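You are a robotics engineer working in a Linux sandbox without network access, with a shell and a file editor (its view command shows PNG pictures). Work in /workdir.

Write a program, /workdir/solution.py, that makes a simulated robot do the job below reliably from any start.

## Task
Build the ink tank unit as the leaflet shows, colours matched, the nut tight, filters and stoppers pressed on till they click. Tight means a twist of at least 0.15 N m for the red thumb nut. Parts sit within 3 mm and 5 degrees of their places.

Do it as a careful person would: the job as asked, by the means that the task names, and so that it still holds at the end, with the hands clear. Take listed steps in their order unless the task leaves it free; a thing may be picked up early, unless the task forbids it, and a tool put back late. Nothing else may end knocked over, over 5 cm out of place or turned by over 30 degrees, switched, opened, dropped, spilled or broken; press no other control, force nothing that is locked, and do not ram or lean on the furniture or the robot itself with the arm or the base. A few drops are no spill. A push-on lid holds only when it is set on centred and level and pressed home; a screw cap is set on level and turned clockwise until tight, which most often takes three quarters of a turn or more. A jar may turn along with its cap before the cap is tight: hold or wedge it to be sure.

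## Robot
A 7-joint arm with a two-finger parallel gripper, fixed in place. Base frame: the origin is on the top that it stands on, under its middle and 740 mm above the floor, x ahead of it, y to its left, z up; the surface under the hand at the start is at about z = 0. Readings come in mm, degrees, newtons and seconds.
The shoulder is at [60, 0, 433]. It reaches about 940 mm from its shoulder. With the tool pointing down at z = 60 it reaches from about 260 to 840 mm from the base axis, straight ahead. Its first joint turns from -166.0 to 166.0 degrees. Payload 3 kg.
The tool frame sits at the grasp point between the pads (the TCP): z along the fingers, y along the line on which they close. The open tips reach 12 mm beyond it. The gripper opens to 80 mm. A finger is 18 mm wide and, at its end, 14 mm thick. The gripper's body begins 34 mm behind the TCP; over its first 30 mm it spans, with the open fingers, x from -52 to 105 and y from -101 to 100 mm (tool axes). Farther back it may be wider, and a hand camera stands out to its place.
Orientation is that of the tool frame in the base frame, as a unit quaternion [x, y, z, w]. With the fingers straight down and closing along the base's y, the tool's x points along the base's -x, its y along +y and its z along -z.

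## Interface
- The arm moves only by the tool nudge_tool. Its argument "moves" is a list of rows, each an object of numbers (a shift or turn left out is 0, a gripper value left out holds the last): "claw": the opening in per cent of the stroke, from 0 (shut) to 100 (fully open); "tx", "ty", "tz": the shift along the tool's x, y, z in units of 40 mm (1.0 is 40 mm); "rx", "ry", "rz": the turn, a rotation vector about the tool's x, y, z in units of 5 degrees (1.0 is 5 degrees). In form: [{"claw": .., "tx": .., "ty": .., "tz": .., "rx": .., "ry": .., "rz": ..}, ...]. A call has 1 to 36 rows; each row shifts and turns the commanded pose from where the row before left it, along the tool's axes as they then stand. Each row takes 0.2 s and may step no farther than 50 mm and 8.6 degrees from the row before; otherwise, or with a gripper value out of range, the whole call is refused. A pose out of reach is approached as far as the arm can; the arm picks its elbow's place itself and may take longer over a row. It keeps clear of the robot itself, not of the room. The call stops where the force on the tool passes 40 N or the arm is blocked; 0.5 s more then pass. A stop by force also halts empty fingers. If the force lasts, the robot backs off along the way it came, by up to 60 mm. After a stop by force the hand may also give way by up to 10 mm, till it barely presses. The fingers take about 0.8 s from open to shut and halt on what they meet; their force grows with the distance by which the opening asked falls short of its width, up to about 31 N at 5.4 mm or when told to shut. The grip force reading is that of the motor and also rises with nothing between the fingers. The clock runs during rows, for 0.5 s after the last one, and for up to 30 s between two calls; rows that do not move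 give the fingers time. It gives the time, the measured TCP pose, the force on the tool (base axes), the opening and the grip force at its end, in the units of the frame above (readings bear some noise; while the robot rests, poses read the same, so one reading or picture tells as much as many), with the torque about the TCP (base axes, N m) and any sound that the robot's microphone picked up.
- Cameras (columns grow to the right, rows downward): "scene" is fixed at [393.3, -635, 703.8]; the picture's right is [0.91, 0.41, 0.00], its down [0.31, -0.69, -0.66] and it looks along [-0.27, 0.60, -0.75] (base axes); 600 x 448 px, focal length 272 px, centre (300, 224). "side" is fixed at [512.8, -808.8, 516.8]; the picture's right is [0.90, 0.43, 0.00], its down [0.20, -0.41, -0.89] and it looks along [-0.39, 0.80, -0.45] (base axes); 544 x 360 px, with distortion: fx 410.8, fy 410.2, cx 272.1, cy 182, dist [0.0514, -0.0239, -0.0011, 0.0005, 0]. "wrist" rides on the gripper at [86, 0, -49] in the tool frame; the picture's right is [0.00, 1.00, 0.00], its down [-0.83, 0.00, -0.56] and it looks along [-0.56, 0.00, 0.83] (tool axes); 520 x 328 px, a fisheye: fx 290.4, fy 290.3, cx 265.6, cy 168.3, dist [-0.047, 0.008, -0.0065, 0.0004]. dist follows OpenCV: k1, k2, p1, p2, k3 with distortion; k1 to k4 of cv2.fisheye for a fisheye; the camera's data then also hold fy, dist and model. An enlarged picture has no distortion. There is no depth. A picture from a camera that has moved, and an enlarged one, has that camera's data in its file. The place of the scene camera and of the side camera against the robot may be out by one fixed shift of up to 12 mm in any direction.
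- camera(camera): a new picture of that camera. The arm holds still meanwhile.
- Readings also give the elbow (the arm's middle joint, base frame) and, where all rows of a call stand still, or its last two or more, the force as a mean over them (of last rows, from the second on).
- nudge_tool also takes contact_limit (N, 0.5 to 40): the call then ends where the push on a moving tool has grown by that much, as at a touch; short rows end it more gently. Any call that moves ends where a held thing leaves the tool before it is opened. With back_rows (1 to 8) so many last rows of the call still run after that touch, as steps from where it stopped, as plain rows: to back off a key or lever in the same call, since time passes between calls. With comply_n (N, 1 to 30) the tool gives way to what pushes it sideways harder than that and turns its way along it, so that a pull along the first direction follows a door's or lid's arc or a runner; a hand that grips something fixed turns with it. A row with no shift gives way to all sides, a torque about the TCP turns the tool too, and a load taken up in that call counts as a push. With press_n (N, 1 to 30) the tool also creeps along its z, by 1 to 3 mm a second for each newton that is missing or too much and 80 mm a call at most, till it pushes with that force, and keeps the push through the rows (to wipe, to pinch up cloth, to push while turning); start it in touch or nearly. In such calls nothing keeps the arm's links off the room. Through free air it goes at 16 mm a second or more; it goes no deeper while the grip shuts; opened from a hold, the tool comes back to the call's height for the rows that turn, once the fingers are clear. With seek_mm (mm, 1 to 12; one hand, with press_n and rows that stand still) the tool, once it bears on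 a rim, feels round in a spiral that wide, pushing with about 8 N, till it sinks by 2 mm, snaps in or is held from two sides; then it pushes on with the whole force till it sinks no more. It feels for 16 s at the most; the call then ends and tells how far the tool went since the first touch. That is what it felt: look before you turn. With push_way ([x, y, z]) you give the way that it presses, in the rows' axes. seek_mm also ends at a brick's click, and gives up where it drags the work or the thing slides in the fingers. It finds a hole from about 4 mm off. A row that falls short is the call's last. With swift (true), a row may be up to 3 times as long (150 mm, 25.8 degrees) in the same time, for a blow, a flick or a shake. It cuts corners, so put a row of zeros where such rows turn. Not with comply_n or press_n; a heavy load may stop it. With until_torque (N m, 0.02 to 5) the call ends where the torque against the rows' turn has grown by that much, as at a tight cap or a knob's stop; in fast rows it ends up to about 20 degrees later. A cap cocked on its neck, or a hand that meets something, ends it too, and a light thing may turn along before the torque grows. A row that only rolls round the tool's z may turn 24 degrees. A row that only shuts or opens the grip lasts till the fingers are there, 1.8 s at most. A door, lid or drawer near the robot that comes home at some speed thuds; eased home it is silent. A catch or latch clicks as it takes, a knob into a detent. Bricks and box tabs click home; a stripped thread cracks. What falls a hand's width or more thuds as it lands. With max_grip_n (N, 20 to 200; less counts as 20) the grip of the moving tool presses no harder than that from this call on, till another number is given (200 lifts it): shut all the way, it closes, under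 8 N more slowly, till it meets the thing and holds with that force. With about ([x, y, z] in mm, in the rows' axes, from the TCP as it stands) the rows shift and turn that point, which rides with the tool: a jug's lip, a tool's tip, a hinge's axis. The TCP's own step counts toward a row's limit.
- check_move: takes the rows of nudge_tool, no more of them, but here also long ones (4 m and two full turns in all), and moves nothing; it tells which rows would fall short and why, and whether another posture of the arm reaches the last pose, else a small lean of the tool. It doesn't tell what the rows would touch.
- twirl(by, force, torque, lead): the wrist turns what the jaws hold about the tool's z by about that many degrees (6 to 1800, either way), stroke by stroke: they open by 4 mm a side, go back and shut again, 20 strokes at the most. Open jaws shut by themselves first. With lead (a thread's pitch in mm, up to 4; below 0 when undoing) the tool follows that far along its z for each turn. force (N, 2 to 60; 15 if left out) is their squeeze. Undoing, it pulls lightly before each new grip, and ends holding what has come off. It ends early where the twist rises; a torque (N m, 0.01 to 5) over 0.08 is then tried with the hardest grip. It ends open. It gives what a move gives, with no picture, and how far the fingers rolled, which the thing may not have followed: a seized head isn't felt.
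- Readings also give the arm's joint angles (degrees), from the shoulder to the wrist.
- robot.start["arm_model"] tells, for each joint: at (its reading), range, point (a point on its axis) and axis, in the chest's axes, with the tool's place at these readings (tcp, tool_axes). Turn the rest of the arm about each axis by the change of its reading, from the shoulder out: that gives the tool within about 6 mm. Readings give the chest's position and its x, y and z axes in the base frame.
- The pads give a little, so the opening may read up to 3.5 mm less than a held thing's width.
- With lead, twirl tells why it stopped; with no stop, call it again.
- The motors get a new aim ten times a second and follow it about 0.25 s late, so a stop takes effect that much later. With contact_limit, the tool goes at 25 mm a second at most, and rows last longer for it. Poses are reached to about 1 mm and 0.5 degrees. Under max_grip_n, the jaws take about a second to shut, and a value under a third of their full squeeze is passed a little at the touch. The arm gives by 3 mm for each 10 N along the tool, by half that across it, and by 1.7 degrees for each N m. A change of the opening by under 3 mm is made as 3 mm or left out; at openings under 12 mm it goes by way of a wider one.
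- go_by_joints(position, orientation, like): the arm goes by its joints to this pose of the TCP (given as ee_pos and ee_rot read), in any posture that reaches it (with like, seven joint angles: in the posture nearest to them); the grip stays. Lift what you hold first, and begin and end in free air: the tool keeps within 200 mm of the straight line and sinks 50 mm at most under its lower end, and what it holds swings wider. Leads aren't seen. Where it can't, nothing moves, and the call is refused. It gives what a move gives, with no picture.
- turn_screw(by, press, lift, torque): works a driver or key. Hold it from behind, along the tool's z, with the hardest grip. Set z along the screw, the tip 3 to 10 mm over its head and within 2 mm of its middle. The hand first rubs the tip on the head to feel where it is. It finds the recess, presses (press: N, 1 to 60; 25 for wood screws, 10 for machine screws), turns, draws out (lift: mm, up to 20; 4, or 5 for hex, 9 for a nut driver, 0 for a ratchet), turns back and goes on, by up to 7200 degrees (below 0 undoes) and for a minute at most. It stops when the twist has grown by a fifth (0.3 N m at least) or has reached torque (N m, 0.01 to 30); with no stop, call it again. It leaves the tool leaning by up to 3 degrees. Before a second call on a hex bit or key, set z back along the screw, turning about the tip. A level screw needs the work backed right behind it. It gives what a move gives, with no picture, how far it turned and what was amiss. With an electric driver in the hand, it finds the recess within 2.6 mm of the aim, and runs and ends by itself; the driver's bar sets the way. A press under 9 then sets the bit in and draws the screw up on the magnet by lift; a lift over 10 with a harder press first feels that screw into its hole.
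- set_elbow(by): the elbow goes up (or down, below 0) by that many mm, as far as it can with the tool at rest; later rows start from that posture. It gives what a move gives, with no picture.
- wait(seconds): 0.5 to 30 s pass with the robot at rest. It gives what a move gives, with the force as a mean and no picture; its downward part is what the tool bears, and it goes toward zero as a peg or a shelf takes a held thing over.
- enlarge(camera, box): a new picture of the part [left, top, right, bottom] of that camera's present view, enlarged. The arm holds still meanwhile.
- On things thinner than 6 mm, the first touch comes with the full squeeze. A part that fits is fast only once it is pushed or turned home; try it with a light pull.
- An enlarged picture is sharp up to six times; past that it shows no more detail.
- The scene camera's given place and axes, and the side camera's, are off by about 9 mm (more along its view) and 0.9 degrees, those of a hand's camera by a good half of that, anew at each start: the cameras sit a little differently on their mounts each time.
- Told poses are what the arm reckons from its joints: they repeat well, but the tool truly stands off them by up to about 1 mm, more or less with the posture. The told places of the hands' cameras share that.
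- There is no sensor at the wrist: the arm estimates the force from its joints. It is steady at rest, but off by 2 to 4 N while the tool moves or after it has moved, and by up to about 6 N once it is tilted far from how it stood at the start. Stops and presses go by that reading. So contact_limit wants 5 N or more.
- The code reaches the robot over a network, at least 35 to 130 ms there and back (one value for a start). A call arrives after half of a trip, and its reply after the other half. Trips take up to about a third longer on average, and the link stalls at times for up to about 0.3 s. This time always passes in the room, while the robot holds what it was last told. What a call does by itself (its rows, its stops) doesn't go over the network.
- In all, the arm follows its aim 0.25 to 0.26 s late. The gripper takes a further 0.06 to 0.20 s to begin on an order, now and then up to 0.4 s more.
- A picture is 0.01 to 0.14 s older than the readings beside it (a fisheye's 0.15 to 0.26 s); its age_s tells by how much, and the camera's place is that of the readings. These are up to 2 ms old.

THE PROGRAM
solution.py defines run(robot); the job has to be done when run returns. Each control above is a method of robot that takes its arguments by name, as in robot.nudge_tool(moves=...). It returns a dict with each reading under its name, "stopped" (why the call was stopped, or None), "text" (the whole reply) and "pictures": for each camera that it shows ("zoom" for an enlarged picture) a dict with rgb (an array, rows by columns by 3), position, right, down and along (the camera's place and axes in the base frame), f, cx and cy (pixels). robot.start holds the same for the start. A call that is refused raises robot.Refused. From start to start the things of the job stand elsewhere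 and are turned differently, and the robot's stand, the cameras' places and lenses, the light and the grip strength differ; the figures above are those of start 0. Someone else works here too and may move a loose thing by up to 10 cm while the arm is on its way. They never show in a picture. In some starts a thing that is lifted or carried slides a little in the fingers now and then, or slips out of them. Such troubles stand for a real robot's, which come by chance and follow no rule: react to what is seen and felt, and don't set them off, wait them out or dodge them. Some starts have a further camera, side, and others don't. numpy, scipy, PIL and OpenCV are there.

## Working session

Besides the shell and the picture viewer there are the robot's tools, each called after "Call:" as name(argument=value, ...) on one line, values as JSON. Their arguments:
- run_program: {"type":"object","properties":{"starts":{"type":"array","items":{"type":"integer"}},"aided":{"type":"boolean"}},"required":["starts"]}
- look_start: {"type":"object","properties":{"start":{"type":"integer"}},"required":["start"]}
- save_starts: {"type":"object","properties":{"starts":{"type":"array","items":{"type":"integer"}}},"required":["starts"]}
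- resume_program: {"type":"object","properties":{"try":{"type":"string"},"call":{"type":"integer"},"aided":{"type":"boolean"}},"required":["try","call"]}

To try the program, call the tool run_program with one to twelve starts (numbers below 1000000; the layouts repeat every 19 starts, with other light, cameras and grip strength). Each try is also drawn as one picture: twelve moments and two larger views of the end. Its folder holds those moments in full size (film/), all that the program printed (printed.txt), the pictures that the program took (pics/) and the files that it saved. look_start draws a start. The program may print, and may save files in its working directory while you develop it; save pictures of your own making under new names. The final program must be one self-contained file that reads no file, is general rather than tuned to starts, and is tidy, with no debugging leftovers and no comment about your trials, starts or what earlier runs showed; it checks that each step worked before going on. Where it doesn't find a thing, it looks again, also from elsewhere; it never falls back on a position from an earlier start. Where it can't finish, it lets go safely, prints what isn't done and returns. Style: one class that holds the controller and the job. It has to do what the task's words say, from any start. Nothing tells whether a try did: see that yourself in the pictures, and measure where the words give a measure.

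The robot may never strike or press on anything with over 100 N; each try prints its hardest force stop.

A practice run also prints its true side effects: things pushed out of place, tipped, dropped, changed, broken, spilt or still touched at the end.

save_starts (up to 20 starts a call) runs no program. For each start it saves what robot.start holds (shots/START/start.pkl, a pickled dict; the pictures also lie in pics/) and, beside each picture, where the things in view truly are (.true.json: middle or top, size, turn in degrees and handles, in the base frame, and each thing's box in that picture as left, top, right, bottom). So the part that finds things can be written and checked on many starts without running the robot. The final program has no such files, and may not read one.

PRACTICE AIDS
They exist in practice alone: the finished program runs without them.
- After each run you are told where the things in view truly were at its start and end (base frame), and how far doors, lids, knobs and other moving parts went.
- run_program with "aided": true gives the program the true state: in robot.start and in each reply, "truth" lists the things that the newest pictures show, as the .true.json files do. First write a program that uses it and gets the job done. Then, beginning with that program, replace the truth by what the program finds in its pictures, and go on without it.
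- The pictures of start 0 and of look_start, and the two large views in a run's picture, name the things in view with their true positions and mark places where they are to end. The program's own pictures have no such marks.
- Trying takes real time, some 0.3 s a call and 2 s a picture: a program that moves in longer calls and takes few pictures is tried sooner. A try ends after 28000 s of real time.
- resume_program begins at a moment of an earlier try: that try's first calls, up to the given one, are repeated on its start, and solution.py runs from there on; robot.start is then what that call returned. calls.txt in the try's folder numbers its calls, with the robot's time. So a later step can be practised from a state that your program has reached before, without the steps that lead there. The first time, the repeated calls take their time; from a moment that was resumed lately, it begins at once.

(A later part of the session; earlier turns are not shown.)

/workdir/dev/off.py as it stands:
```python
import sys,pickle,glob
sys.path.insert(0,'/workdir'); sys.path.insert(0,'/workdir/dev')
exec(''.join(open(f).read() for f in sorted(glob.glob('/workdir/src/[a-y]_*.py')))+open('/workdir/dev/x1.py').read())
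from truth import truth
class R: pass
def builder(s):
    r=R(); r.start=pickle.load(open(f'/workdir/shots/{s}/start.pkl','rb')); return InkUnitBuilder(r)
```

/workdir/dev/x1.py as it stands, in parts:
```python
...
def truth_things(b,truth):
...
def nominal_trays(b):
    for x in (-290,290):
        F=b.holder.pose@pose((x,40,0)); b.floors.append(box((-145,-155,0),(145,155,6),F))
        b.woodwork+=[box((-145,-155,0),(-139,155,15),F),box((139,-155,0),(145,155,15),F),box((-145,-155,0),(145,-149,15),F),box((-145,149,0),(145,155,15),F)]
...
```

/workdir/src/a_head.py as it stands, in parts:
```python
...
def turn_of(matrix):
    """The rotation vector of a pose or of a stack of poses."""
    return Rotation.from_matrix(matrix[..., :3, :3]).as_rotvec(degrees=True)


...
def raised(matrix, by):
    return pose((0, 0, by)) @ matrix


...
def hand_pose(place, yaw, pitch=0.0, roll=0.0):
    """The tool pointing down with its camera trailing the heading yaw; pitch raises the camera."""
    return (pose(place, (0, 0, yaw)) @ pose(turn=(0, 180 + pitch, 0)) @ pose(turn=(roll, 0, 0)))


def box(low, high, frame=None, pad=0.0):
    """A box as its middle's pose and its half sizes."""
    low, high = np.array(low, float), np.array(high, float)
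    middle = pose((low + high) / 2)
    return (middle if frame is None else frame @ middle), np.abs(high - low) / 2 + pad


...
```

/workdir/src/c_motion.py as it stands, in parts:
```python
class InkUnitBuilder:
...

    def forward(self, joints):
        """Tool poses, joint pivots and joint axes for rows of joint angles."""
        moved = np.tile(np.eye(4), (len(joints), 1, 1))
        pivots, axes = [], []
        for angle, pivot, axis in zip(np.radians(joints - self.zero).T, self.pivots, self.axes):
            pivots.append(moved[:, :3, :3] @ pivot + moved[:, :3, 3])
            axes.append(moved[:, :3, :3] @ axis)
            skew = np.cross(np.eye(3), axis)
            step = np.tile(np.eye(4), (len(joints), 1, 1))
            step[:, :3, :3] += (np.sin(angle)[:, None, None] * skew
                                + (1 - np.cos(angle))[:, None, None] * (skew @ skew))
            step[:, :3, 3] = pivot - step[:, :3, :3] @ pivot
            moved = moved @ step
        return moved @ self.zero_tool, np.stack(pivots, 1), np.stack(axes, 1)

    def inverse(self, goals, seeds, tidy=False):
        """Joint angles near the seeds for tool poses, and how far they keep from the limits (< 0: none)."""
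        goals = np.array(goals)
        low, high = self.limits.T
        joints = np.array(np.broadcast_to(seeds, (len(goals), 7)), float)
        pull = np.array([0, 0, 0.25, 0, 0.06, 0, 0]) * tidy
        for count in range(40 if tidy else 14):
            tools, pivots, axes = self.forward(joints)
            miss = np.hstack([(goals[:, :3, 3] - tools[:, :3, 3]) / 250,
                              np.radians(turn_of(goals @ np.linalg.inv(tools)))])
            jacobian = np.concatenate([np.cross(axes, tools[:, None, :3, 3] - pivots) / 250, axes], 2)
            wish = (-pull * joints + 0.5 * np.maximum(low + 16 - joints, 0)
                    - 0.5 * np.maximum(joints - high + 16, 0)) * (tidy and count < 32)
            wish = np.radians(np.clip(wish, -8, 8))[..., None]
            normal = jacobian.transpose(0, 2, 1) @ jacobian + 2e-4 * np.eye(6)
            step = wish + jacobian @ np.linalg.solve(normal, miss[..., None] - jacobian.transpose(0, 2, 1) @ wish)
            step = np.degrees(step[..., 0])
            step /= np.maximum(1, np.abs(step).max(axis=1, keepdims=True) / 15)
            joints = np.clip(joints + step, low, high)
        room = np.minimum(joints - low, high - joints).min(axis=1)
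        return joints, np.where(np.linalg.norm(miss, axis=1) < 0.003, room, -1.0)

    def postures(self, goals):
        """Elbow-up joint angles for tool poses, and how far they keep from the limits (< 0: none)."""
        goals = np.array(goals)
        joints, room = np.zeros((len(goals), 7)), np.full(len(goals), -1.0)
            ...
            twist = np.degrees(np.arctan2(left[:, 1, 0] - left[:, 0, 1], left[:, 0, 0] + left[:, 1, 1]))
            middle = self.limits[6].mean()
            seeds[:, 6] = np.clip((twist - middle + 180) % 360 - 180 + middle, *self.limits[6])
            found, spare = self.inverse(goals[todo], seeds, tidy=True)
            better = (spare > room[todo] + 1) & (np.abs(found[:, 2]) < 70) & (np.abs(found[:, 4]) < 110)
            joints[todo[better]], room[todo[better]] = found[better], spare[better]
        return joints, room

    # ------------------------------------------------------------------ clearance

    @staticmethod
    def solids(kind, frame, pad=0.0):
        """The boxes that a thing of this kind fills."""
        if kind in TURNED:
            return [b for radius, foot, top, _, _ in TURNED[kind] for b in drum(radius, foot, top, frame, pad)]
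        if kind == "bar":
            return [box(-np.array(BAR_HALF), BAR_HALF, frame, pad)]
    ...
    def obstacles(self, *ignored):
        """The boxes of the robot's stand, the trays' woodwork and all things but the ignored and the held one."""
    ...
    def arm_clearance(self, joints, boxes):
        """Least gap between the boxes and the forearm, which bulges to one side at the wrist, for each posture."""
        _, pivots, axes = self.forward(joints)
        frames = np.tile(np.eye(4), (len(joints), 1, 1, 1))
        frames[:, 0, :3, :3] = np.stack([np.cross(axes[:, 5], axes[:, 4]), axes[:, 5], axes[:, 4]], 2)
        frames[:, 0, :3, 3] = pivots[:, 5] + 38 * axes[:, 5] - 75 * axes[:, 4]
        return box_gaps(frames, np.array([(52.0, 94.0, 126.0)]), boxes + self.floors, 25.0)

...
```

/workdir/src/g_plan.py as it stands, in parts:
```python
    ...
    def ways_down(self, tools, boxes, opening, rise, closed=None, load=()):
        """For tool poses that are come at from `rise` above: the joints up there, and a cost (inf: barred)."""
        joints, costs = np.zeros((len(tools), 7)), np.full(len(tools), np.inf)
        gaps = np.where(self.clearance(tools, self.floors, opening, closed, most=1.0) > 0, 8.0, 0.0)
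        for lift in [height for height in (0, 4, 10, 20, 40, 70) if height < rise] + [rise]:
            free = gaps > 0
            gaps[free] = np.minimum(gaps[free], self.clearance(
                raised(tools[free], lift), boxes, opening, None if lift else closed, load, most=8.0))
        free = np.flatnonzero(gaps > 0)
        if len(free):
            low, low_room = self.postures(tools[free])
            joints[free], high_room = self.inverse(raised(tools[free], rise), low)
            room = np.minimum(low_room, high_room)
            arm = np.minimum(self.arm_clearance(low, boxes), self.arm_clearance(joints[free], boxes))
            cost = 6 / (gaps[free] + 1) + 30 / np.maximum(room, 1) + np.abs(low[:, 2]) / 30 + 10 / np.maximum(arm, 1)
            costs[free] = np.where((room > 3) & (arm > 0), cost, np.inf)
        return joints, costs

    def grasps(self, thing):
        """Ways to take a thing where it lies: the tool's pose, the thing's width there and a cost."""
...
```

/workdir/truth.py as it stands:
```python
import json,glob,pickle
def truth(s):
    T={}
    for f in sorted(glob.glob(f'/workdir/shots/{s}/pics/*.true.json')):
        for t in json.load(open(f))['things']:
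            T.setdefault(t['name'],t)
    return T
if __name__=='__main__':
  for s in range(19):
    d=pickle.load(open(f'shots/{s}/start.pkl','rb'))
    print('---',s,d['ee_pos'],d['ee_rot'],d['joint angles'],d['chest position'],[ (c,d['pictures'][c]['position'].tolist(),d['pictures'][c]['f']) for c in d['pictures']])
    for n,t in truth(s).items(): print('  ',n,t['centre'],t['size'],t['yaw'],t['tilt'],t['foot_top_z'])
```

```bash
cd /workdir && python3 - <<'EOF'
s=open('src/a_head.py').read()
s=s.replace('''def box(low''','''def turns(axis, angles):
    """Rotation matrices about one axis, for an array of angles."""
    skew, angles = np.cross(np.eye(3), axis), np.radians(angles)[..., None, None]
    return np.eye(3) + np.sin(angles) * skew + (1 - np.cos(angles)) * (skew @ skew)


def turned(matrices, vectors):
    return (matrices @ np.asarray(vectors)[..., None])[..., 0]


def angle_about(axis, start, end):
    """The turn about the axis that takes start towards end."""
    return np.degrees(np.arctan2(np.cross(start, end) @ axis, np.sum(start * end, -1) - (start @ axis) * (end @ axis)))


def two_angles(outer, inner, start, end, branch):
    """The turns about two square axes that take start to end (nan: none); branch is 1 or -1."""
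    a, b = (end @ outer)[..., None], (start @ inner)[..., None]
    left = np.sum(start * start, -1, keepdims=True) - a * a - b * b
    between = a * outer + b * inner + branch * np.sqrt(np.where(left < -0.01, np.nan, np.abs(left))) * np.cross(outer, inner)
    return angle_about(outer, between, end), angle_about(inner, start, between)


def box(low''',1)
open('src/a_head.py','w').write(s)
s=open('src/c_motion.py').read()
a=s.index('    def forward('); b=s.index('    # ------------------------------------------------------------------ clearance')
s=s[:a]+'''    def forward(self, joints):
        """Tool poses, joint pivots and joint axes for rows of joint angles."""
        moved = np.tile(np.eye(4), (len(joints), 1, 1))
        pivots, axes = [], []
        for angles, pivot, axis in zip((joints - self.zero).T, self.pivots, self.axes):
            pivots.append(moved[:, :3, :3] @ pivot + moved[:, :3, 3])
            axes.append(moved[:, :3, :3] @ axis)
            step = np.tile(np.eye(4), (len(joints), 1, 1))
            step[:, :3, :3] = turns(axis, angles)
            step[:, :3, 3] = pivot - step[:, :3, :3] @ pivot
            moved = moved @ step
        return moved @ self.zero_tool, np.stack(pivots, 1), np.stack(axes, 1)

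    def follow(self, goals, seeds):
        """Joint angles near the seeds for tool poses, and which of the poses they reach."""
        goals = np.array(goals)
        joints = np.array(np.broadcast_to(seeds, (len(goals), 7)), float)
        for _ in range(25):
            tools, pivots, axes = self.forward(joints)
            miss = np.hstack([(goals[:, :3, 3] - tools[:, :3, 3]) / 250,
                              np.radians(turn_of(goals @ np.linalg.inv(tools)))])
            if np.abs(miss).max() < 1e-4:
                break
            jacobian = np.concatenate([np.cross(axes, tools[:, None, :3, 3] - pivots) / 250, axes], 2)
            normal = jacobian.transpose(0, 2, 1) @ jacobian + 2e-4 * np.eye(6)
            step = np.degrees(jacobian @ np.linalg.solve(normal, miss[..., None]))[..., 0]
            joints += step / np.maximum(1, np.abs(step).max(axis=1, keepdims=True) / 15)
            joints = np.clip(joints, self.limits[:, 0] + 1, self.limits[:, 1] - 1)
        return joints, np.linalg.norm(miss, axis=1) < 0.003

    def solutions(self, goals):
        """For each tool pose a row of postures that reach it, spread over the last joint's range, with costs."""
        shoulder, elbow, wrist, flange = self.pivots[[1, 3, 5, 6]]
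        axes, moved = self.axes, (np.array(goals) @ np.linalg.inv(self.zero_tool))[:, None]
        roll = np.arange(self.limits[6, 0] + 8, self.limits[6, 1] - 7, 6.0) - self.zero[6]
        turn = moved[..., :3, :3] @ turns(axes[6], -roll)
        reach = turned(moved[..., :3, :3], flange) + moved[..., :3, 3] + turned(turn, wrist - flange) - shoulder
        fore, upper = wrist - elbow, shoulder - elbow
        cosine = (fore @ fore + upper @ upper - np.sum(reach * reach, -1)) / (2 * np.linalg.norm(fore) * np.linalg.norm(upper))
        folded = angle_about(axes[3], fore, upper)
        bend = folded - np.sign(folded) * np.degrees(np.arccos(np.where(np.abs(cosine) < 0.99, cosine, np.nan)))
        found = []
        for wrist_branch in (1, -1):
            twist, tilt = two_angles(axes[4], axes[5], -turned(np.swapaxes(turn, -1, -2), reach),
                                     turned(turns(axes[3], -bend), upper) - fore, wrist_branch)
            rest = turn @ turns(axes[5], -tilt) @ turns(axes[4], -twist) @ turns(axes[3], -bend)
            for shoulder_branch in (1, -1):
                pan, lean = two_angles(axes[0], axes[1], axes[2], turned(rest, axes[2]), shoulder_branch)
                swivel = angle_about(axes[2], axes[1], turned(turns(axes[1], -lean) @ turns(axes[0], -pan) @ rest, axes[1]))
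                found.append(np.stack([pan, lean, swivel, bend, twist, tilt, roll + 0 * pan], -1))
        middle = self.limits.mean(axis=1)
        joints = (np.concatenate(found, 1) + self.zero - middle + 180) % 360 - 180 + middle
        room = np.minimum(joints - self.limits[:, 0], self.limits[:, 1] - joints)
        costs = (np.sum(12 / np.maximum(room, 1), -1) + (joints[..., 2] / 45) ** 2 + (joints[..., 4] / 90) ** 2
                 + np.maximum(-joints[..., 1] - 20, 0) / 5)
        return joints, np.where((room.min(axis=-1) > 3.5) & (np.abs(joints[..., 2]) < 85), costs, np.inf)

    def postures(self, tools, boxes, rise=0.0):
        """The best posture at `rise` above each tool pose from which the arm can come down to it, and its cost."""
        low, costs = self.solutions(tools)
        high, high_costs = self.solutions(raised(tools, rise)) if rise else (low, costs)
        costs = np.maximum(costs, high_costs) + np.nan_to_num(np.abs(high - low).max(axis=-1), nan=np.inf) ** 2 / 900
        row, some = np.nonzero(costs < np.minimum(costs.min(axis=1, keepdims=True) + 2.5, 1e3))
        gaps = np.minimum(self.arm_clearance(low[row, some], boxes), self.arm_clearance(high[row, some], boxes))
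        total = np.full(costs.shape, np.inf)
        total[row, some] = np.where(gaps > 0, costs[row, some] + 10 / np.maximum(gaps, 1), np.inf)
        return high[np.arange(len(high)), total.argmin(axis=1)], total.min(axis=1)

'''+s[b:]
open('src/c_motion.py','w').write(s)
s=open('src/g_plan.py').read()
a=s.index("            low, low_room"); b=s.index("        return joints, costs\n\n    def grasps")
s=s[:a]+'''            joints[free], costs[free] = self.postures(tools[free], boxes, rise)
            costs[free] += 6 / (gaps[free] + 1)
'''+s[b:]
open('src/g_plan.py','w').write(s)
EOF
cat > /tmp/t.py <<'EOF'
exec(open('/workdir/dev/off.py').read())
s=0
b=builder(s); truth_things(b,list(truth(s).values())); nominal_trays(b)
for P in ((450,100,100),(266,50,117),(266,50,160),(266,-28,80),(266,-28,180),(266,18,180),(800,0,20)):
    T=np.array([hand_pose(P,y) for y in (0,90,180,270)])
    t0=time.time(); q,c=b.postures(T,b.obstacles()); print(P,time.time()-t0,np.abs(b.forward(np.nan_to_num(q))[0]-T).max()); print(np.c_[q,c])
EOF
python3 /tmp/t.py
```

```text
(450, 100, 100) 0.006452798843383789 0.004459380037289407
[[  14.01   24.91    0.13  151.42   -0.87    3.67   15.      1.76]
 [  14.     24.91    0.13  151.42   -0.88    3.67  -75.      1.74]
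 [   7.86   25.1     2.79  150.96  -16.66    4.14 -153.      1.89]
 [  27.35   25.62   -6.39  149.86   30.69    5.42   81.      2.08]]
(266, 50, 117) 0.0062999725341796875 0.0058861136043617535
[[  37.     17.72   -3.59  163.12  126.57    1.37  -93.      4.58]
 [  -7.28   17.87    1.72  162.55 -128.64    0.68   33.      4.69]
 [  -7.27   17.87    1.71  162.55 -128.64    0.68  -57.      4.63]
 [  36.99   17.72   -3.59  163.12  126.57    1.37   -3.      4.57]]
(266, 50, 160) 0.00601506233215332 0.016760845734040686
[[ -12.09   11.83   38.4   161.19  142.11  -11.95 -117.      6.12]
 [  40.9    11.91  -40.83  161.69 -139.69  -12.03   51.      6.18]
 [  40.91   11.92  -40.83  161.69 -139.68  -12.03  -39.      6.08]
 [ -12.08   11.83   38.4   161.18  142.11  -11.95  -27.      6.07]]
(266, -28, 80) 0.006604194641113281 0.010946026309625267
[[  31.07   28.1   -16.88  160.23  132.58   10.72 -117.      4.71]
 [ -49.45   28.36   18.71  160.68 -131.26   11.7     9.      4.73]
 [ -42.94   27.81   14.38  159.57 -134.77    9.4   -75.      4.71]
 [  31.07   28.1   -16.88  160.22  132.58   10.72  -27.      4.66]]
(266, -28, 180) 0.005742311477661133 0.022366517670320718
[[ -54.99    9.58   57.99  161.33  148.68  -15.74 -147.      7.77]
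 [  41.22    9.92  -60.45  161.66 -146.85  -15.89   39.      7.74]
 [  36.19    9.08  -53.98  160.88 -151.56  -15.54  -45.      7.65]
 [ -54.98    9.58   57.99  161.33  148.68  -15.74  -57.      7.65]]
(266, 18, 180) 0.006552696228027344 0.023181528518875893
[[ -42.04    9.36   57.64  161.44  149.31  -15.6  -135.      7.76]
 [  49.92    9.05  -55.21  161.17 -151.06  -15.48   57.      7.81]
 [  49.92    9.05  -55.21  161.17 -151.06  -15.48  -33.      7.7 ]
 [ -42.03    9.36   57.63  161.44  149.31  -15.6   -45.      7.67]]
(800, 0, 20) 0.006505250930786133 1320.0762680660164
[[    nan     nan     nan     nan     nan     nan     nan     inf]
 [    nan     nan     nan     nan     nan     nan     nan     inf]
 [-144.12 -119.38   75.83   59.54  122.15   86.3  -201.       inf]
 [    nan     nan     nan     nan     nan     nan     nan     inf]]
```

```bash
cd /workdir && (python3 dev/p1.py "range(0,19,2)" > /tmp/p0.txt 2>&1 &  python3 dev/p1.py "range(1,19,2)" > /tmp/p1.txt 2>&1; wait); head -48 /tmp/p0.txt; grep -h -E 'FAIL|ROUND|!!|---|Error' /tmp/p0.txt /tmp/p1.txt | cut -c1-170
```

```text
--- 0 [266.  50.]
cyan tank        direct take 7.8 lean 44 set 4.4 yaw -180 z 84 [ 92.   5. -42. 161. -30.  54. -15.] 0.2s
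magenta tank     direct take 4.0 lean 14 set 7.7 yaw -0 z 85 [ -28.    8.   18.  165. -132.  -15. -147.] 0.2s
yellow tank      direct take 4.6 lean 14 set 9.2 yaw 180 z 85 [  25.   10.    7.  161.  142.  -21. -201.] 0.1s
black tank       direct take 3.8 lean 14 set 8.9 yaw -180 z 80 [  24.    9.   -0.  164.  134.  -18. -201.] 0.1s
clamp bar        direct take 2.5 lean 0 set 8.8 yaw -0 z 95 [  1.  13.  24. 160. 147. -10. -33.] 0.1s
thumb nut        direct take 2.8 lean 0 set 8.5 yaw 90 z 110 [   1.   13.   24.  160.  147.  -10. -123.] 0.2s
magenta filter   direct take 6.0 lean 44 set 3.3 yaw -75 z 104 [  11.   19.    7.  151.    0.   57. -177.] 0.3s
cyan filter      ROUND from [ 397.52 -326.41   14.  ] w17 lean 0 cost 2.4 to [334.74 363.5   15.5 ] take 3.8 lean 44 set 3.0 yaw -90 z 102 [   7.   20.   12.  149.   12.   56. -171.] 1.1s
yellow filter    ROUND from [ 367.89 -163.86   14.  ] w17 lean 0 cost 3.0 to [334.74 363.5   15.5 ] take 4.3 lean 44 set 3.6 yaw -105 z 104 [  -4.   17.    2.  154.   11.   55. -177.] 1.1s
black filter     ROUND from [ 404.49 -240.88   14.  ] w17 lean 0 cost 2.4 to [339.5  358.74  15.5 ] take 3.8 lean 44 set 3.1 yaw -90 z 102 [ -18.   18.   12.  153.   -9.   56. -177.] 1.0s
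cyan stopper     direct take 6.2 lean 44 set 3.6 yaw -90 z 108 [  29.   16.   -6.  155.   22.   55. -177.] 0.2s
black stopper    direct take 8.7 lean 44 set 3.8 yaw -90 z 108 [ -21.   14.   14.  159.  -10.   54. -177.] 0.3s
magenta stopper  ROUND from [  43.69 -257.37    8.  ] w16 lean 28 cost 3.8 to [355.53 364.5   15.  ] take 6.3 lean 48 set 11.9 yaw 30 z 108 [ 95.  41. -21. 150. 146. -27.  -9.] 1.2s
!!!! I find no way to take the yellow stopper [ 112.75 -172.      8.  ]
FAIL yellow stopper ROUND
--- 2 [266.  50.]
cyan tank        direct take 7.8 lean 44 set 4.4 yaw -180 z 84 [ 92.   5. -42. 161. -30.  54. -15.] 0.2s
magenta tank     direct take 3.9 lean 14 set 7.6 yaw 0 z 80 [ 30.  14.  13. 154. 146. -25. -15.] 0.2s
yellow tank      direct take 4.6 lean 14 set 9.2 yaw 180 z 85 [  25.   10.    7.  161.  142.  -21. -201.] 0.1s
black tank       direct take 3.1 lean 14 set 7.7 yaw -0 z 80 [ -31.   11.   -3.  159. -144.  -21. -159.] 0.2s
clamp bar        direct take 2.5 lean 0 set 8.8 yaw -0 z 95 [  2.  13.  24. 160. 147. -10. -33.] 0.1s
thumb nut        direct take 2.4 lean 0 set 8.5 yaw 90 z 110 [   1.   13.   24.  160.  147.  -10. -123.] 0.6s
cyan filter      direct take 5.9 lean 44 set 3.0 yaw -90 z 102 [   7.   20.   12.  150.   13.   56. -171.] 0.1s
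magenta filter   direct take 4.9 lean 44 set 3.7 yaw -75 z 104 [  11.   18.    7.  151.    0.   57. -177.] 0.2s
black filter     direct take 4.4 lean 44 set 3.1 yaw -90 z 102 [ -18.   18.   12.  153.   -9.   56. -177.] 0.3s
yellow filter    ROUND from [373.31  19.17   9.  ] w17 lean 14 cost 3.5 to [346.  357.   15.5] take 4.3 lean 44 set 3.6 yaw -105 z 104 [  -4.   17.    2.  154.   11.   55. -177.] 0.9s
cyan stopper     ROUND from [ 204.58 -399.52    8.  ] w20 lean 45 cost 11.9 to [351.5  360.47  15.  ] take 5.6 lean 44 set 3.6 yaw -90 z 108 [  29.   16.   -6.  155.   22.   55. -177.] 1.0s
magenta stopper  ROUND from [  30.37 -158.31    8.  ] w20 lean 48 cost 8.6 to [335. 370.  15.] take 5.6 lean 48 set 11.9 yaw 30 z 108 [ 95.  41. -21. 150. 146. -27.  -9.] 1.0s
!!!! I find no way to take the yellow stopper [ 238.57 -327.86   14.  ]
FAIL yellow stopper ROUND
black stopper    ROUND from [ 183.37 -175.69   14.  ] w16 lean 45 cost 7.3 to [355.53 364.5   15.  ] take 6.1 lean 44 set 3.8 yaw -90 z 108 [ -21.   14.   14.  159.  -10.   54. -177.] 0.9s
--- 4 [400. 266.]
cyan tank        direct take 4.6 lean 0 set 3.3 yaw 180 z 85 [  48.    5.   -2.  161.    1.   15. -135.] 0.1s
magenta tank     direct take 2.4 lean 0 set 3.0 yaw -180 z 80 [  46.    9.   -4.  154.    3.   16. -141.] 0.1s
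yellow tank      direct take 4.4 lean 44 set 2.2 yaw -0 z 79 [ 30.  31.  -2. 115.  20.  75.  15.] 0.1s
black tank       direct take 2.3 lean 0 set 2.5 yaw 0 z 80 [ 43.  19.  -9. 138.   8.  24.  27.] 0.1s
clamp bar        direct take 4.3 lean 0 set 4.0 yaw -0 z 95 [ 45.  17.  -5. 149.   7.  14.  33.] 0.0s
thumb nut        direct take 2.1 lean 0 set 3.6 yaw 150 z 110 [  37.   17.    1.  149.   -1.   14. -111.] 0.5s
black filter     direct take 13.7 lean 44 set 3.7 yaw -90 z 102 [  24.   44.   23.  106.  -46.   79. -195.] 0.3s
cyan filter      ROUND from [734.35 285.05  15.  ] w17 lean 0 cost 2.3 to [633.5  357.26  15.5 ] take 4.3 lean 44 set 3.1 yaw -90 z 102 [  46.   30.   11.  128.  -30.   68. -189.] 1.0s
magenta filter   direct take 5.4 lean 44 set 4.3 yaw -75 z 104 [  43.   30.   13.  128.  -44.   66. -195.] 0.2s
yellow filter    ROUND from [415.25 458.83   9.  ] w17 lean 17 cost 5.5 to [588.74 232.5   15.5 ] take 4.5 lean 44 set 3.6 yaw -105 z 104 [  31.   41.   16.  109.  -31.   79. -189.] 0.7s
cyan stopper     direct take 6.0 lean 44 set 3.6 yaw -90 z 108 [  43.   27.   11.  133.  -32.   66. -189.] 0.2s
magenta stopper  direct take 5.5 lean 44 set 6.2 yaw 75 z 108 [  23.   16.    7.  154.  128.   38. -171.] 0.2s
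black stopper    direct take 6.1 lean 48 set 3.8 yaw 120 z 108 [   7.   29.   12.  129.   53.   46. -147.] 0.3s
yellow stopper   ROUND from [675.82 173.69  14.  ] w16 lean 17 cost 6.0 to [680. 215.  15.] take 6.0 lean 48 set 4.2 yaw 120 z 108 [  18.   25.    4.  136.   62.   46. -153.] 0.9s
--- 6 [266.  50.]
--- 0 [266.  50.]
cyan filter      ROUND from [ 397.52 -326.41   14.  ] w17 lean 0 cost 2.4 to [334.74 363.5   15.5 ] take 3.8 lean 44 set 3.0 yaw -90 z 102 [   7.   20.   12.  149.   12. 
yellow filter    ROUND from [ 367.89 -163.86   14.  ] w17 lean 0 cost 3.0 to [334.74 363.5   15.5 ] take 4.3 lean 44 set 3.6 yaw -105 z 104 [  -4.   17.    2.  154.   11.
black filter     ROUND from [ 404.49 -240.88   14.  ] w17 lean 0 cost 2.4 to [339.5  358.74  15.5 ] take 3.8 lean 44 set 3.1 yaw -90 z 102 [ -18.   18.   12.  153.   -9. 
magenta stopper  ROUND from [  43.69 -257.37    8.  ] w16 lean 28 cost 3.8 to [355.53 364.5   15.  ] take 6.3 lean 48 set 11.9 yaw 30 z 108 [ 95.  41. -21. 150. 146. -27.
!!!! I find no way to take the yellow stopper [ 112.75 -172.      8.  ]
FAIL yellow stopper ROUND
--- 2 [266.  50.]
yellow filter    ROUND from [373.31  19.17   9.  ] w17 lean 14 cost 3.5 to [346.  357.   15.5] take 4.3 lean 44 set 3.6 yaw -105 z 104 [  -4.   17.    2.  154.   11.   55
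cyan stopper     ROUND from [ 204.58 -399.52    8.  ] w20 lean 45 cost 11.9 to [351.5  360.47  15.  ] take 5.6 lean 44 set 3.6 yaw -90 z 108 [  29.   16.   -6.  155.   22
magenta stopper  ROUND from [  30.37 -158.31    8.  ] w20 lean 48 cost 8.6 to [335. 370.  15.] take 5.6 lean 48 set 11.9 yaw 30 z 108 [ 95.  41. -21. 150. 146. -27.  -9.]
!!!! I find no way to take the yellow stopper [ 238.57 -327.86   14.  ]
FAIL yellow stopper ROUND
black stopper    ROUND from [ 183.37 -175.69   14.  ] w16 lean 45 cost 7.3 to [355.53 364.5   15.  ] take 6.1 lean 44 set 3.8 yaw -90 z 108 [ -21.   14.   14.  159.  -10.
--- 4 [400. 266.]
cyan filter      ROUND from [734.35 285.05  15.  ] w17 lean 0 cost 2.3 to [633.5  357.26  15.5 ] take 4.3 lean 44 set 3.1 yaw -90 z 102 [  46.   30.   11.  128.  -30.   6
yellow filter    ROUND from [415.25 458.83   9.  ] w17 lean 17 cost 5.5 to [588.74 232.5   15.5 ] take 4.5 lean 44 set 3.6 yaw -105 z 104 [  31.   41.   16.  109.  -31.  
yellow stopper   ROUND from [675.82 173.69  14.  ] w16 lean 17 cost 6.0 to [680. 215.  15.] take 6.0 lean 48 set 4.2 yaw 120 z 108 [  18.   25.    4.  136.   62.   46. -1
--- 6 [266.  50.]
cyan filter      ROUND from [ 388.71 -266.87   15.  ] w17 lean 0 cost 2.5 to [334.74 363.5   15.5 ] take 3.8 lean 44 set 3.0 yaw -90 z 102 [   7.   20.   12.  149.   13. 
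yellow filter    ROUND from [405.26 -31.38   9.  ] w25 lean 14 cost 5.9 to [346.  357.   15.5] take 4.3 lean 44 set 3.6 yaw -105 z 104 [  -4.   17.    2.  154.   11.   55
!!!! I find no way to take the cyan stopper [ 231.83 -404.57   10.86]
FAIL cyan stopper ROUND
magenta stopper  ROUND from [  55.97 -213.54    8.  ] w16 lean 44 cost 4.3 to [355.53 364.5   15.  ] take 6.3 lean 48 set 11.9 yaw 30 z 108 [ 95.  41. -20. 150. 146. -27.
!!!! I find no way to take the yellow stopper [  -7.36 -204.02    8.  ]
FAIL yellow stopper ROUND
black stopper    ROUND from [ 176.03 -329.54   14.  ] w20 lean 0 cost 6.9 to [346. 359.  15.] take 5.3 lean 44 set 3.8 yaw -90 z 108 [ -21.   14.   14.  159.  -10.   54. 
--- 8 [266.  50.]
yellow filter    ROUND from [373.89  25.14   9.  ] w17 lean 14 cost 3.5 to [346.  357.   15.5] take 4.3 lean 44 set 3.6 yaw -105 z 104 [  -4.   17.    2.  154.   11.   55
!!!! I find no way to take the yellow stopper [ 136.81 -224.5     8.  ]
FAIL yellow stopper ROUND
--- 10 [266. 250.]
!!!! I find no way to take the cyan filter [ 298.3  -200.85   15.  ]
FAIL cyan filter ROUND
yellow filter    ROUND from [386.91 297.55   9.  ] w25 lean nan cost 5.6 to [219.5  438.74  15.5 ] take 4.3 lean 44 set 3.6 yaw -105 z 104 [  16.   21.   13.  147.   32. 
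magenta stopper  ROUND from [226.01  -8.59  14.  ] w16 lean 14 cost 5.4 to [220.5  440.47  15.  ] take 5.3 lean 44 set 6.1 yaw 60 z 108 [  82.   18.   -8.  152.  -66.   4
!!!! I find no way to take the yellow stopper [174.31   2.82  14.  ]
FAIL yellow stopper ROUND
black stopper    ROUND from [ 228.83 -186.32   16.19] w16 lean 14 cost 4.7 to [256.53 530.    12.9 ] take 5.3 lean 38 set 3.5 yaw -90 z 109 [  27.   12.    5.  158.   26.
--- 12 [450. 266.]
thumb nut        ROUND from [833. 313.   6.] w24 lean 26 cost 4.4 to [650. 306.   7.] take 2.1 lean 0 set 3.5 yaw 150 z 110 [  28.   21.    5.  142.   -6.   18. -111.] 1.
cyan filter      ROUND from [718.44 286.51  14.  ] w17 lean 0 cost 2.2 to [696.5  294.74  15.5 ] take 4.3 lean 44 set 3.3 yaw -90 z 102 [  50.   33.    3.  122.  -30.   6
yellow filter    ROUND from [479.86 350.33   9.  ] w25 lean 28 cost 6.5 to [158.74 339.5   15.5 ] take 4.5 lean 44 set 3.8 yaw -105 z 104 [  34.   44.    9.  100.  -29.  
black filter     ROUND from [696.25 383.17  14.  ] w17 lean 0 cost 2.3 to [643.5  357.26  15.5 ] take 4.3 lean 44 set 4.2 yaw -90 z 102 [  27.   47.   18.   98.  -45.   8
!!!! I find no way to take the cyan stopper [803.87 134.21   8.  ]
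FAIL cyan stopper ROUND
yellow stopper   ROUND from [708.01 240.27  14.  ] w16 lean 0 cost 2.1 to [640.47 271.5   15.  ] take 6.0 lean 44 set 4.1 yaw 105 z 108 [  -9.   31.   28.  133.   63.   3
black stopper    ROUND from [755.74 121.49   8.  ] w16 lean 0 cost 3.1 to [640.47 271.5   15.  ] take 6.0 lean 44 set 3.8 yaw 105 z 108 [  12.   32.    5.  124.   68.   4
--- 14 [436. -59.]
cyan filter      ROUND from [ 695.64 -270.99   15.  ] w17 lean 0 cost 2.1 to [ 566.16 -263.49   15.5 ] take 3.9 lean 44 set 3.1 yaw -90 z 102 [   8.   25.    4.  138.  -2
magenta filter   ROUND from [ 774.67 -261.72   14.  ] w17 lean 14 cost 3.2 to [ 627.49 -268.25   15.5 ] take 4.6 lean 44 set 4.0 yaw -75 z 104 [   9.   25.    1.  138.  -
yellow filter    ROUND from [600.77   7.4    9.  ] w17 lean 17 cost 5.6 to [ 627.49 -268.25   15.5 ] take 4.6 lean 44 set 3.6 yaw -105 z 104 [ -13.   34.   12.  121.  -29
black filter     ROUND from [ 759.01 -297.32   14.  ] w17 lean 0 cost 2.9 to [ 537.88 -222.21   15.5 ] take 3.9 lean 44 set 3.5 yaw -90 z 102 [ -17.   36.   16.  118.  -4
magenta stopper  ROUND from [ 672.65 -377.96   14.  ] w16 lean 0 cost 3.2 to [ 543.64 -219.18   15.  ] take 5.4 lean 44 set 6.7 yaw 75 z 108 [  -0.   13.  -17.  162.  127
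yellow stopper   ROUND from [ 706.73 -398.47   14.  ] w16 lean 14 cost 9.1 to [ 539.61 -223.21   15.  ] take 5.6 lean 48 set 4.4 yaw 120 z 108 [ -54.   23.   27.  145.   
black stopper    ROUND from [ 555.84 -448.67    8.  ] w16 lean 0 cost 2.1 to [ 539.61 -223.21   15.  ] take 5.4 lean 44 set 4.0 yaw -90 z 108 [ -21.   33.   17.  123.  -4
--- 16 [450. 266.]
thumb nut        ROUND from [726. 424.   6.] w24 lean 14 cost 3.1 to [690. 226.   7.] take 2.1 lean 0 set 3.5 yaw 150 z 110 [  28.   21.    5.  141.   -6.   18. -111.] 1.
cyan filter      ROUND from [820.87 329.29  15.  ] w25 lean 26 cost 6.9 to [776.5  254.74  15.5 ] take 5.0 lean 44 set 3.3 yaw -90 z 102 [  50.   33.    3.  122.  -30.   
yellow filter    ROUND from [621.09 409.55  15.  ] w17 lean 17 cost 12.0 to [683.5  277.26  15.5 ] take 4.8 lean 44 set 3.8 yaw -105 z 104 [  34.   44.    9.  100.  -29. 
black filter     ROUND from [772.32 334.59  15.  ] w17 lean 10 cost 5.0 to [683.5  277.26  15.5 ] take 4.3 lean 44 set 4.2 yaw -90 z 102 [  27.   47.   18.   98.  -45.   
cyan stopper     ROUND from [858.67 242.84  14.  ] w20 lean 30 cost 10.5 to [ 80.47 380.5   15.  ] take 5.5 lean 44 set 3.7 yaw -90 z 108 [  48.   29.    3.  128.  -32.  
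!!!! I find no way to take the yellow stopper [692.67 151.5   16.36]
FAIL yellow stopper ROUND
black stopper    ROUND from [793.03 171.46  14.  ] w16 lean 0 cost 2.4 to [640.47 271.5   15.  ] take 6.0 lean 44 set 3.8 yaw 105 z 108 [  13.   32.    4.  124.   68.   4
--- 18 [400. 266.]
black tank       ROUND from [340. 443.   0.] w40 lean 0 cost 2.2 to [480. 386.   1.] take 2.1 lean 0 set 2.5 yaw -180 z 80 [  20.   19.   11.  138.   -9.   24. -141.] 0.5
magenta filter   ROUND from [771.87 336.98  15.  ] w17 lean 14 cost 3.2 to [640.  253.   15.5] take 4.6 lean 44 set 4.1 yaw -75 z 104 [  43.   31.   13.  128.  -44.   66.
yellow filter    ROUND from [600.41 379.52  15.  ] w17 lean nan cost 2.1 to [633.5  277.26  15.5 ] take 4.7 lean 44 set 3.6 yaw -105 z 104 [  31.   41.   16.  108.  -31. 
cyan stopper     ROUND from [703.32 167.15  14.  ] w16 lean 17 cost 12.6 to [640. 255.  15.] take 5.6 lean 44 set 3.6 yaw -90 z 108 [  43.   27.   11.  133.  -32.   66. -
magenta stopper  ROUND from [734.85 178.32  14.  ] w16 lean 30 cost 7.4 to [640. 255.  15.] take 5.6 lean 44 set 6.2 yaw 75 z 108 [  24.   16.    7.  154.  128.   38. -17
yellow stopper   ROUND from [718.19 239.97  14.  ] w16 lean 0 cost 2.1 to [674.5  315.53  15.  ] take 6.1 lean 48 set 4.2 yaw 120 z 108 [  17.   25.    5.  136.   62.   4
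--- 1 [500. 216.]
yellow filter    ROUND from [686.72 299.25  15.  ] w17 lean 0 cost 2.1 to [248.74 289.5   15.5 ] take 4.4 lean 44 set 4.1 yaw -105 z 104 [  19.   47.   20.   98.  -40.   
cyan stopper     ROUND from [780.88  18.16   8.  ] w16 lean 0 cost 2.2 to [250.47 290.5   15.  ] take 5.4 lean 44 set 3.9 yaw -90 z 108 [  30.   30.   12.  128.  -43.   6
yellow stopper   ROUND from [713.9  193.51  14.  ] w16 lean 0 cost 2.1 to [250.47 290.5   15.  ] take 5.4 lean 44 set 3.6 yaw 105 z 108 [  -1.   32.   12.  126.   60.   4
black stopper    ROUND from [698.35  28.96   8.  ] w16 lean 0 cost 2.1 to [250.47 290.5   15.  ] take 5.4 lean 44 set 3.5 yaw 105 z 108 [  -5.   37.   16.  117.   53.   4
--- 3 [266. 150.]
cyan filter      ROUND from [418.18 -86.07  14.  ] w17 lean 0 cost 2.7 to [339.5  378.74  15.5 ] take 3.8 lean 44 set 2.9 yaw -90 z 102 [  37.   23.   -3.  141.   29.   6
yellow filter    ROUND from [376.67 -10.72  14.  ] w25 lean 17 cost 9.9 to [339.5  378.74  15.5 ] take 4.3 lean 44 set 3.6 yaw -105 z 104 [   5.   18.   10.  153.   23.  
black filter     ROUND from [ 299.01 -280.36   14.  ] w17 lean 17 cost 10.2 to [334.74 383.5   15.5 ] take 3.8 lean 44 set 3.0 yaw -90 z 102 [  11.   18.    1.  152.   10
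cyan stopper     ROUND from [ 173.47 -315.73    8.  ] w20 lean 0 cost 6.6 to [351.5  460.47  15.  ] take 5.5 lean 44 set 3.4 yaw -90 z 108 [  40.   20.   -3.  146.   32. 
magenta stopper  ROUND from [ 190.37 -253.69   14.  ] w16 lean 14 cost 5.1 to [335. 470.  15.] take 5.5 lean 44 set 8.1 yaw 30 z 108 [  68.   14.   -4.  158.  -50.   50. 
!!!! I find no way to take the yellow stopper [  83.48 -277.25    8.  ]
FAIL yellow stopper ROUND
black stopper    ROUND from [ 255.46 -228.36   14.  ] w16 lean 14 cost 3.5 to [335. 470.  15.] take 5.5 lean 44 set 3.6 yaw -90 z 108 [  11.   14.    2.  158.   11.   54.
--- 5 [506. 201.]
!!!! I find no way to take the clamp bar [740. 406.  19.]
FAIL clamp bar ROUND
cyan filter      ROUND from [ 343.58 -151.03   15.  ] w17 lean 14 cost 3.2 to [732.27 327.14  15.5 ] take 4.6 lean 44 set 2.7 yaw -90 z 102 [  11.   45.    3.  100.   39.
yellow filter    ROUND from [562.04 103.87   9.  ] w25 lean nan cost 5.2 to [738.77 302.88  15.5 ] take 5.1 lean 44 set 3.5 yaw -105 z 104 [   1.   31.    7.  127.   49. 
black filter     ROUND from [431.87 -84.53  15.  ] w17 lean 28 cost 5.2 to [738.77 302.88  15.5 ] take 4.6 lean 44 set 2.8 yaw -90 z 102 [   1.   30.    5.  128.   37.   
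!!!! I find no way to take the magenta stopper [ 165.21 -103.87    8.  ]
FAIL magenta stopper ROUND
black stopper    ROUND from [211.64 150.34   8.  ] w20 lean 14 cost 8.1 to [732.27 325.14  15.  ] take 6.1 lean 44 set 3.2 yaw -90 z 108 [   4.   27.    5.  132.   40.   
--- 7 [266.  50.]
yellow filter    ROUND from [389.18  -4.93   9.  ] w17 lean 14 cost 3.0 to [339.5  358.74  15.5 ] take 4.3 lean 44 set 3.6 yaw -105 z 104 [  -4.   17.    2.  154.   11.  
black filter     ROUND from [ 414.96 -275.35   15.  ] w17 lean 0 cost 2.4 to [334.74 363.5   15.5 ] take 3.8 lean 44 set 3.1 yaw -90 z 102 [ -18.   18.   12.  153.   -9. 
cyan stopper     ROUND from [ 162.86 -417.58    8.  ] w16 lean 0 cost 6.8 to [336.47 364.5   15.  ] take 5.3 lean 44 set 3.6 yaw -90 z 108 [  29.   16.   -6.  155.   22. 
magenta stopper  ROUND from [ 237.18 -417.31    8.  ] w20 lean 0 cost 6.0 to [346. 359.  15.] take 5.5 lean 48 set 11.9 yaw 30 z 108 [ 95.  41. -21. 150. 146. -27.  -9.] 
!!!! I find no way to take the yellow stopper [  83.43 -198.31    8.  ]
FAIL yellow stopper ROUND
--- 9 [450. 266.]
cyan tank        ROUND from [196. 207.   6.] w40 lean 38 cost 4.2 to [450. 386.   1.] take 2.1 lean 0 set 2.9 yaw 180 z 80 [  44.   10.   -3.  154.    2.   17. -141.] 0.5
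thumb nut        ROUND from [778. 311.   6.] w24 lean 14 cost 3.0 to [650. 226.   7.] take 2.1 lean 0 set 3.5 yaw 150 z 110 [  28.   21.    5.  141.   -6.   18. -111.] 1.
cyan filter      ROUND from [665.76 265.83  15.  ] w17 lean nan cost 2.1 to [256.5  334.74  15.5 ] take 4.1 lean 44 set 3.3 yaw -90 z 102 [  50.   33.    3.  122.  -30.  
yellow filter    ROUND from [630.78 367.5   15.  ] w17 lean 0 cost 2.7 to [643.5  357.26  15.5 ] take 4.8 lean 44 set 3.8 yaw -105 z 104 [  34.   44.    9.  100.  -29.   
cyan stopper     ROUND from [680.37  87.53   8.  ] w16 lean 0 cost 2.1 to [255.5  336.47  15.  ] take 5.6 lean 44 set 3.7 yaw -90 z 108 [  48.   29.    3.  128.  -32.   6
yellow stopper   ROUND from [816.64 126.98   8.  ] w20 lean 10 cost 12.3 to [684.5  275.53  15.  ] take 6.4 lean 44 set 4.1 yaw 105 z 108 [  -9.   31.   28.  133.   63.  
black stopper    ROUND from [726.39 182.58  14.  ] w20 lean 0 cost 8.5 to [644.5  275.53  15.  ] take 5.7 lean 44 set 3.8 yaw 105 z 108 [  13.   32.    4.  124.   68.   4
--- 11 [266. 150.]
!!!! I find no way to take the magenta filter [ 355.06 -304.11   16.06]
FAIL magenta filter ROUND
yellow filter    ROUND from [398.52  51.59   9.  ] w25 lean 14 cost 6.0 to [352.5  458.74  15.5 ] take 4.5 lean 44 set 3.6 yaw -105 z 104 [   4.   18.   10.  153.   22.  
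black filter     ROUND from [415.59 -89.48  15.  ] w17 lean nan cost 2.6 to [339.5  378.74  15.5 ] take 3.8 lean 44 set 3.0 yaw -90 z 102 [  10.   18.    1.  152.   10.  
cyan stopper     ROUND from [ 246.89 -131.27   14.  ] w16 lean 48 cost 4.9 to [336.47 475.5   15.  ] take 8.0 lean 44 set 3.4 yaw -90 z 108 [  39.   20.   -3.  146.   31.
!!!! I find no way to take the yellow stopper [ 211.88 -330.56    8.  ]
FAIL yellow stopper ROUND
--- 13 [266.  50.]
magenta filter   ROUND from [ 400.  -194.5   14. ] w17 lean 28 cost 3.6 to [334.74 376.5   15.5 ] take 4.8 lean 44 set 3.5 yaw -75 z 104 [  11.   18.    7.  151.    0.   
yellow filter    ROUND from [367.71  44.87   9.  ] w17 lean 38 cost 4.2 to [357.26 363.5   15.5 ] take 5.2 lean 44 set 3.6 yaw -105 z 104 [  -4.   17.    2.  154.   11.  
magenta stopper  ROUND from [ 251.99 -192.59   14.  ] w16 lean 28 cost 3.7 to [355.53 364.5   15.  ] take 6.3 lean 48 set 11.9 yaw 30 z 108 [ 95.  41. -21. 150. 146. -27.
!!!! I find no way to take the yellow stopper [  58.83 -244.22    8.  ]
FAIL yellow stopper ROUND
black stopper    ROUND from [ 155.82 -176.31   14.  ] w16 lean 49 cost 11.8 to [340.5  360.47  15.  ] take 5.3 lean 44 set 3.8 yaw -90 z 108 [ -21.   14.   14.  159.  -10
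--- 15 [266.  50.]
cyan filter      ROUND from [ 315.87 -345.98   15.  ] w17 lean 0 cost 3.6 to [339.5  358.74  15.5 ] take 3.8 lean 44 set 3.0 yaw -90 z 102 [   7.   20.   12.  150.   12. 
magenta filter   ROUND from [ 360.32 -354.41   15.  ] w17 lean 17 cost 7.4 to [334.74 363.5   15.5 ] take 4.3 lean 44 set 3.5 yaw -75 z 104 [  11.   18.    7.  151.    0.
yellow filter    ROUND from [360.4   25.38   9.  ] w17 lean 28 cost 3.4 to [339.5  358.74  15.5 ] take 4.3 lean 44 set 3.6 yaw -105 z 104 [  -4.   17.    2.  154.   11.  
!!!! I find no way to take the yellow stopper [ 247.52 -266.58   14.  ]
FAIL yellow stopper ROUND
--- 17 [266.  50.]
cyan filter      ROUND from [ 360.29 -171.13   15.  ] w17 lean 0 cost 2.8 to [339.5  358.74  15.5 ] take 3.8 lean 44 set 3.0 yaw -90 z 102 [   7.   20.   12.  149.   13. 
magenta filter   ROUND from [ 338.62 -350.26   15.  ] w17 lean 10 cost 7.7 to [334.74 363.5   15.5 ] take 4.3 lean 44 set 3.5 yaw -75 z 104 [  11.   18.    7.  151.    0.
yellow filter    ROUND from [389.73  -1.61   9.  ] w17 lean 14 cost 3.0 to [339.5  358.74  15.5 ] take 4.3 lean 44 set 3.6 yaw -105 z 104 [  -4.   17.    2.  154.   11.  
black filter     ROUND from [ 327.67 -364.48   15.  ] w25 lean 28 cost 9.4 to [333.  370.   15.5] take 3.9 lean 44 set 3.1 yaw -90 z 102 [ -18.   18.   12.  153.   -9.   
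magenta stopper  ROUND from [  64.97 -168.81    8.  ] w20 lean 45 cost 10.4 to [335. 370.  15.] take 5.6 lean 48 set 11.9 yaw 30 z 108 [ 95.  41. -21. 150. 146. -27.  -9.
!!!! I find no way to take the yellow stopper [  44.11 -270.73    8.  ]
FAIL yellow stopper ROUND
```

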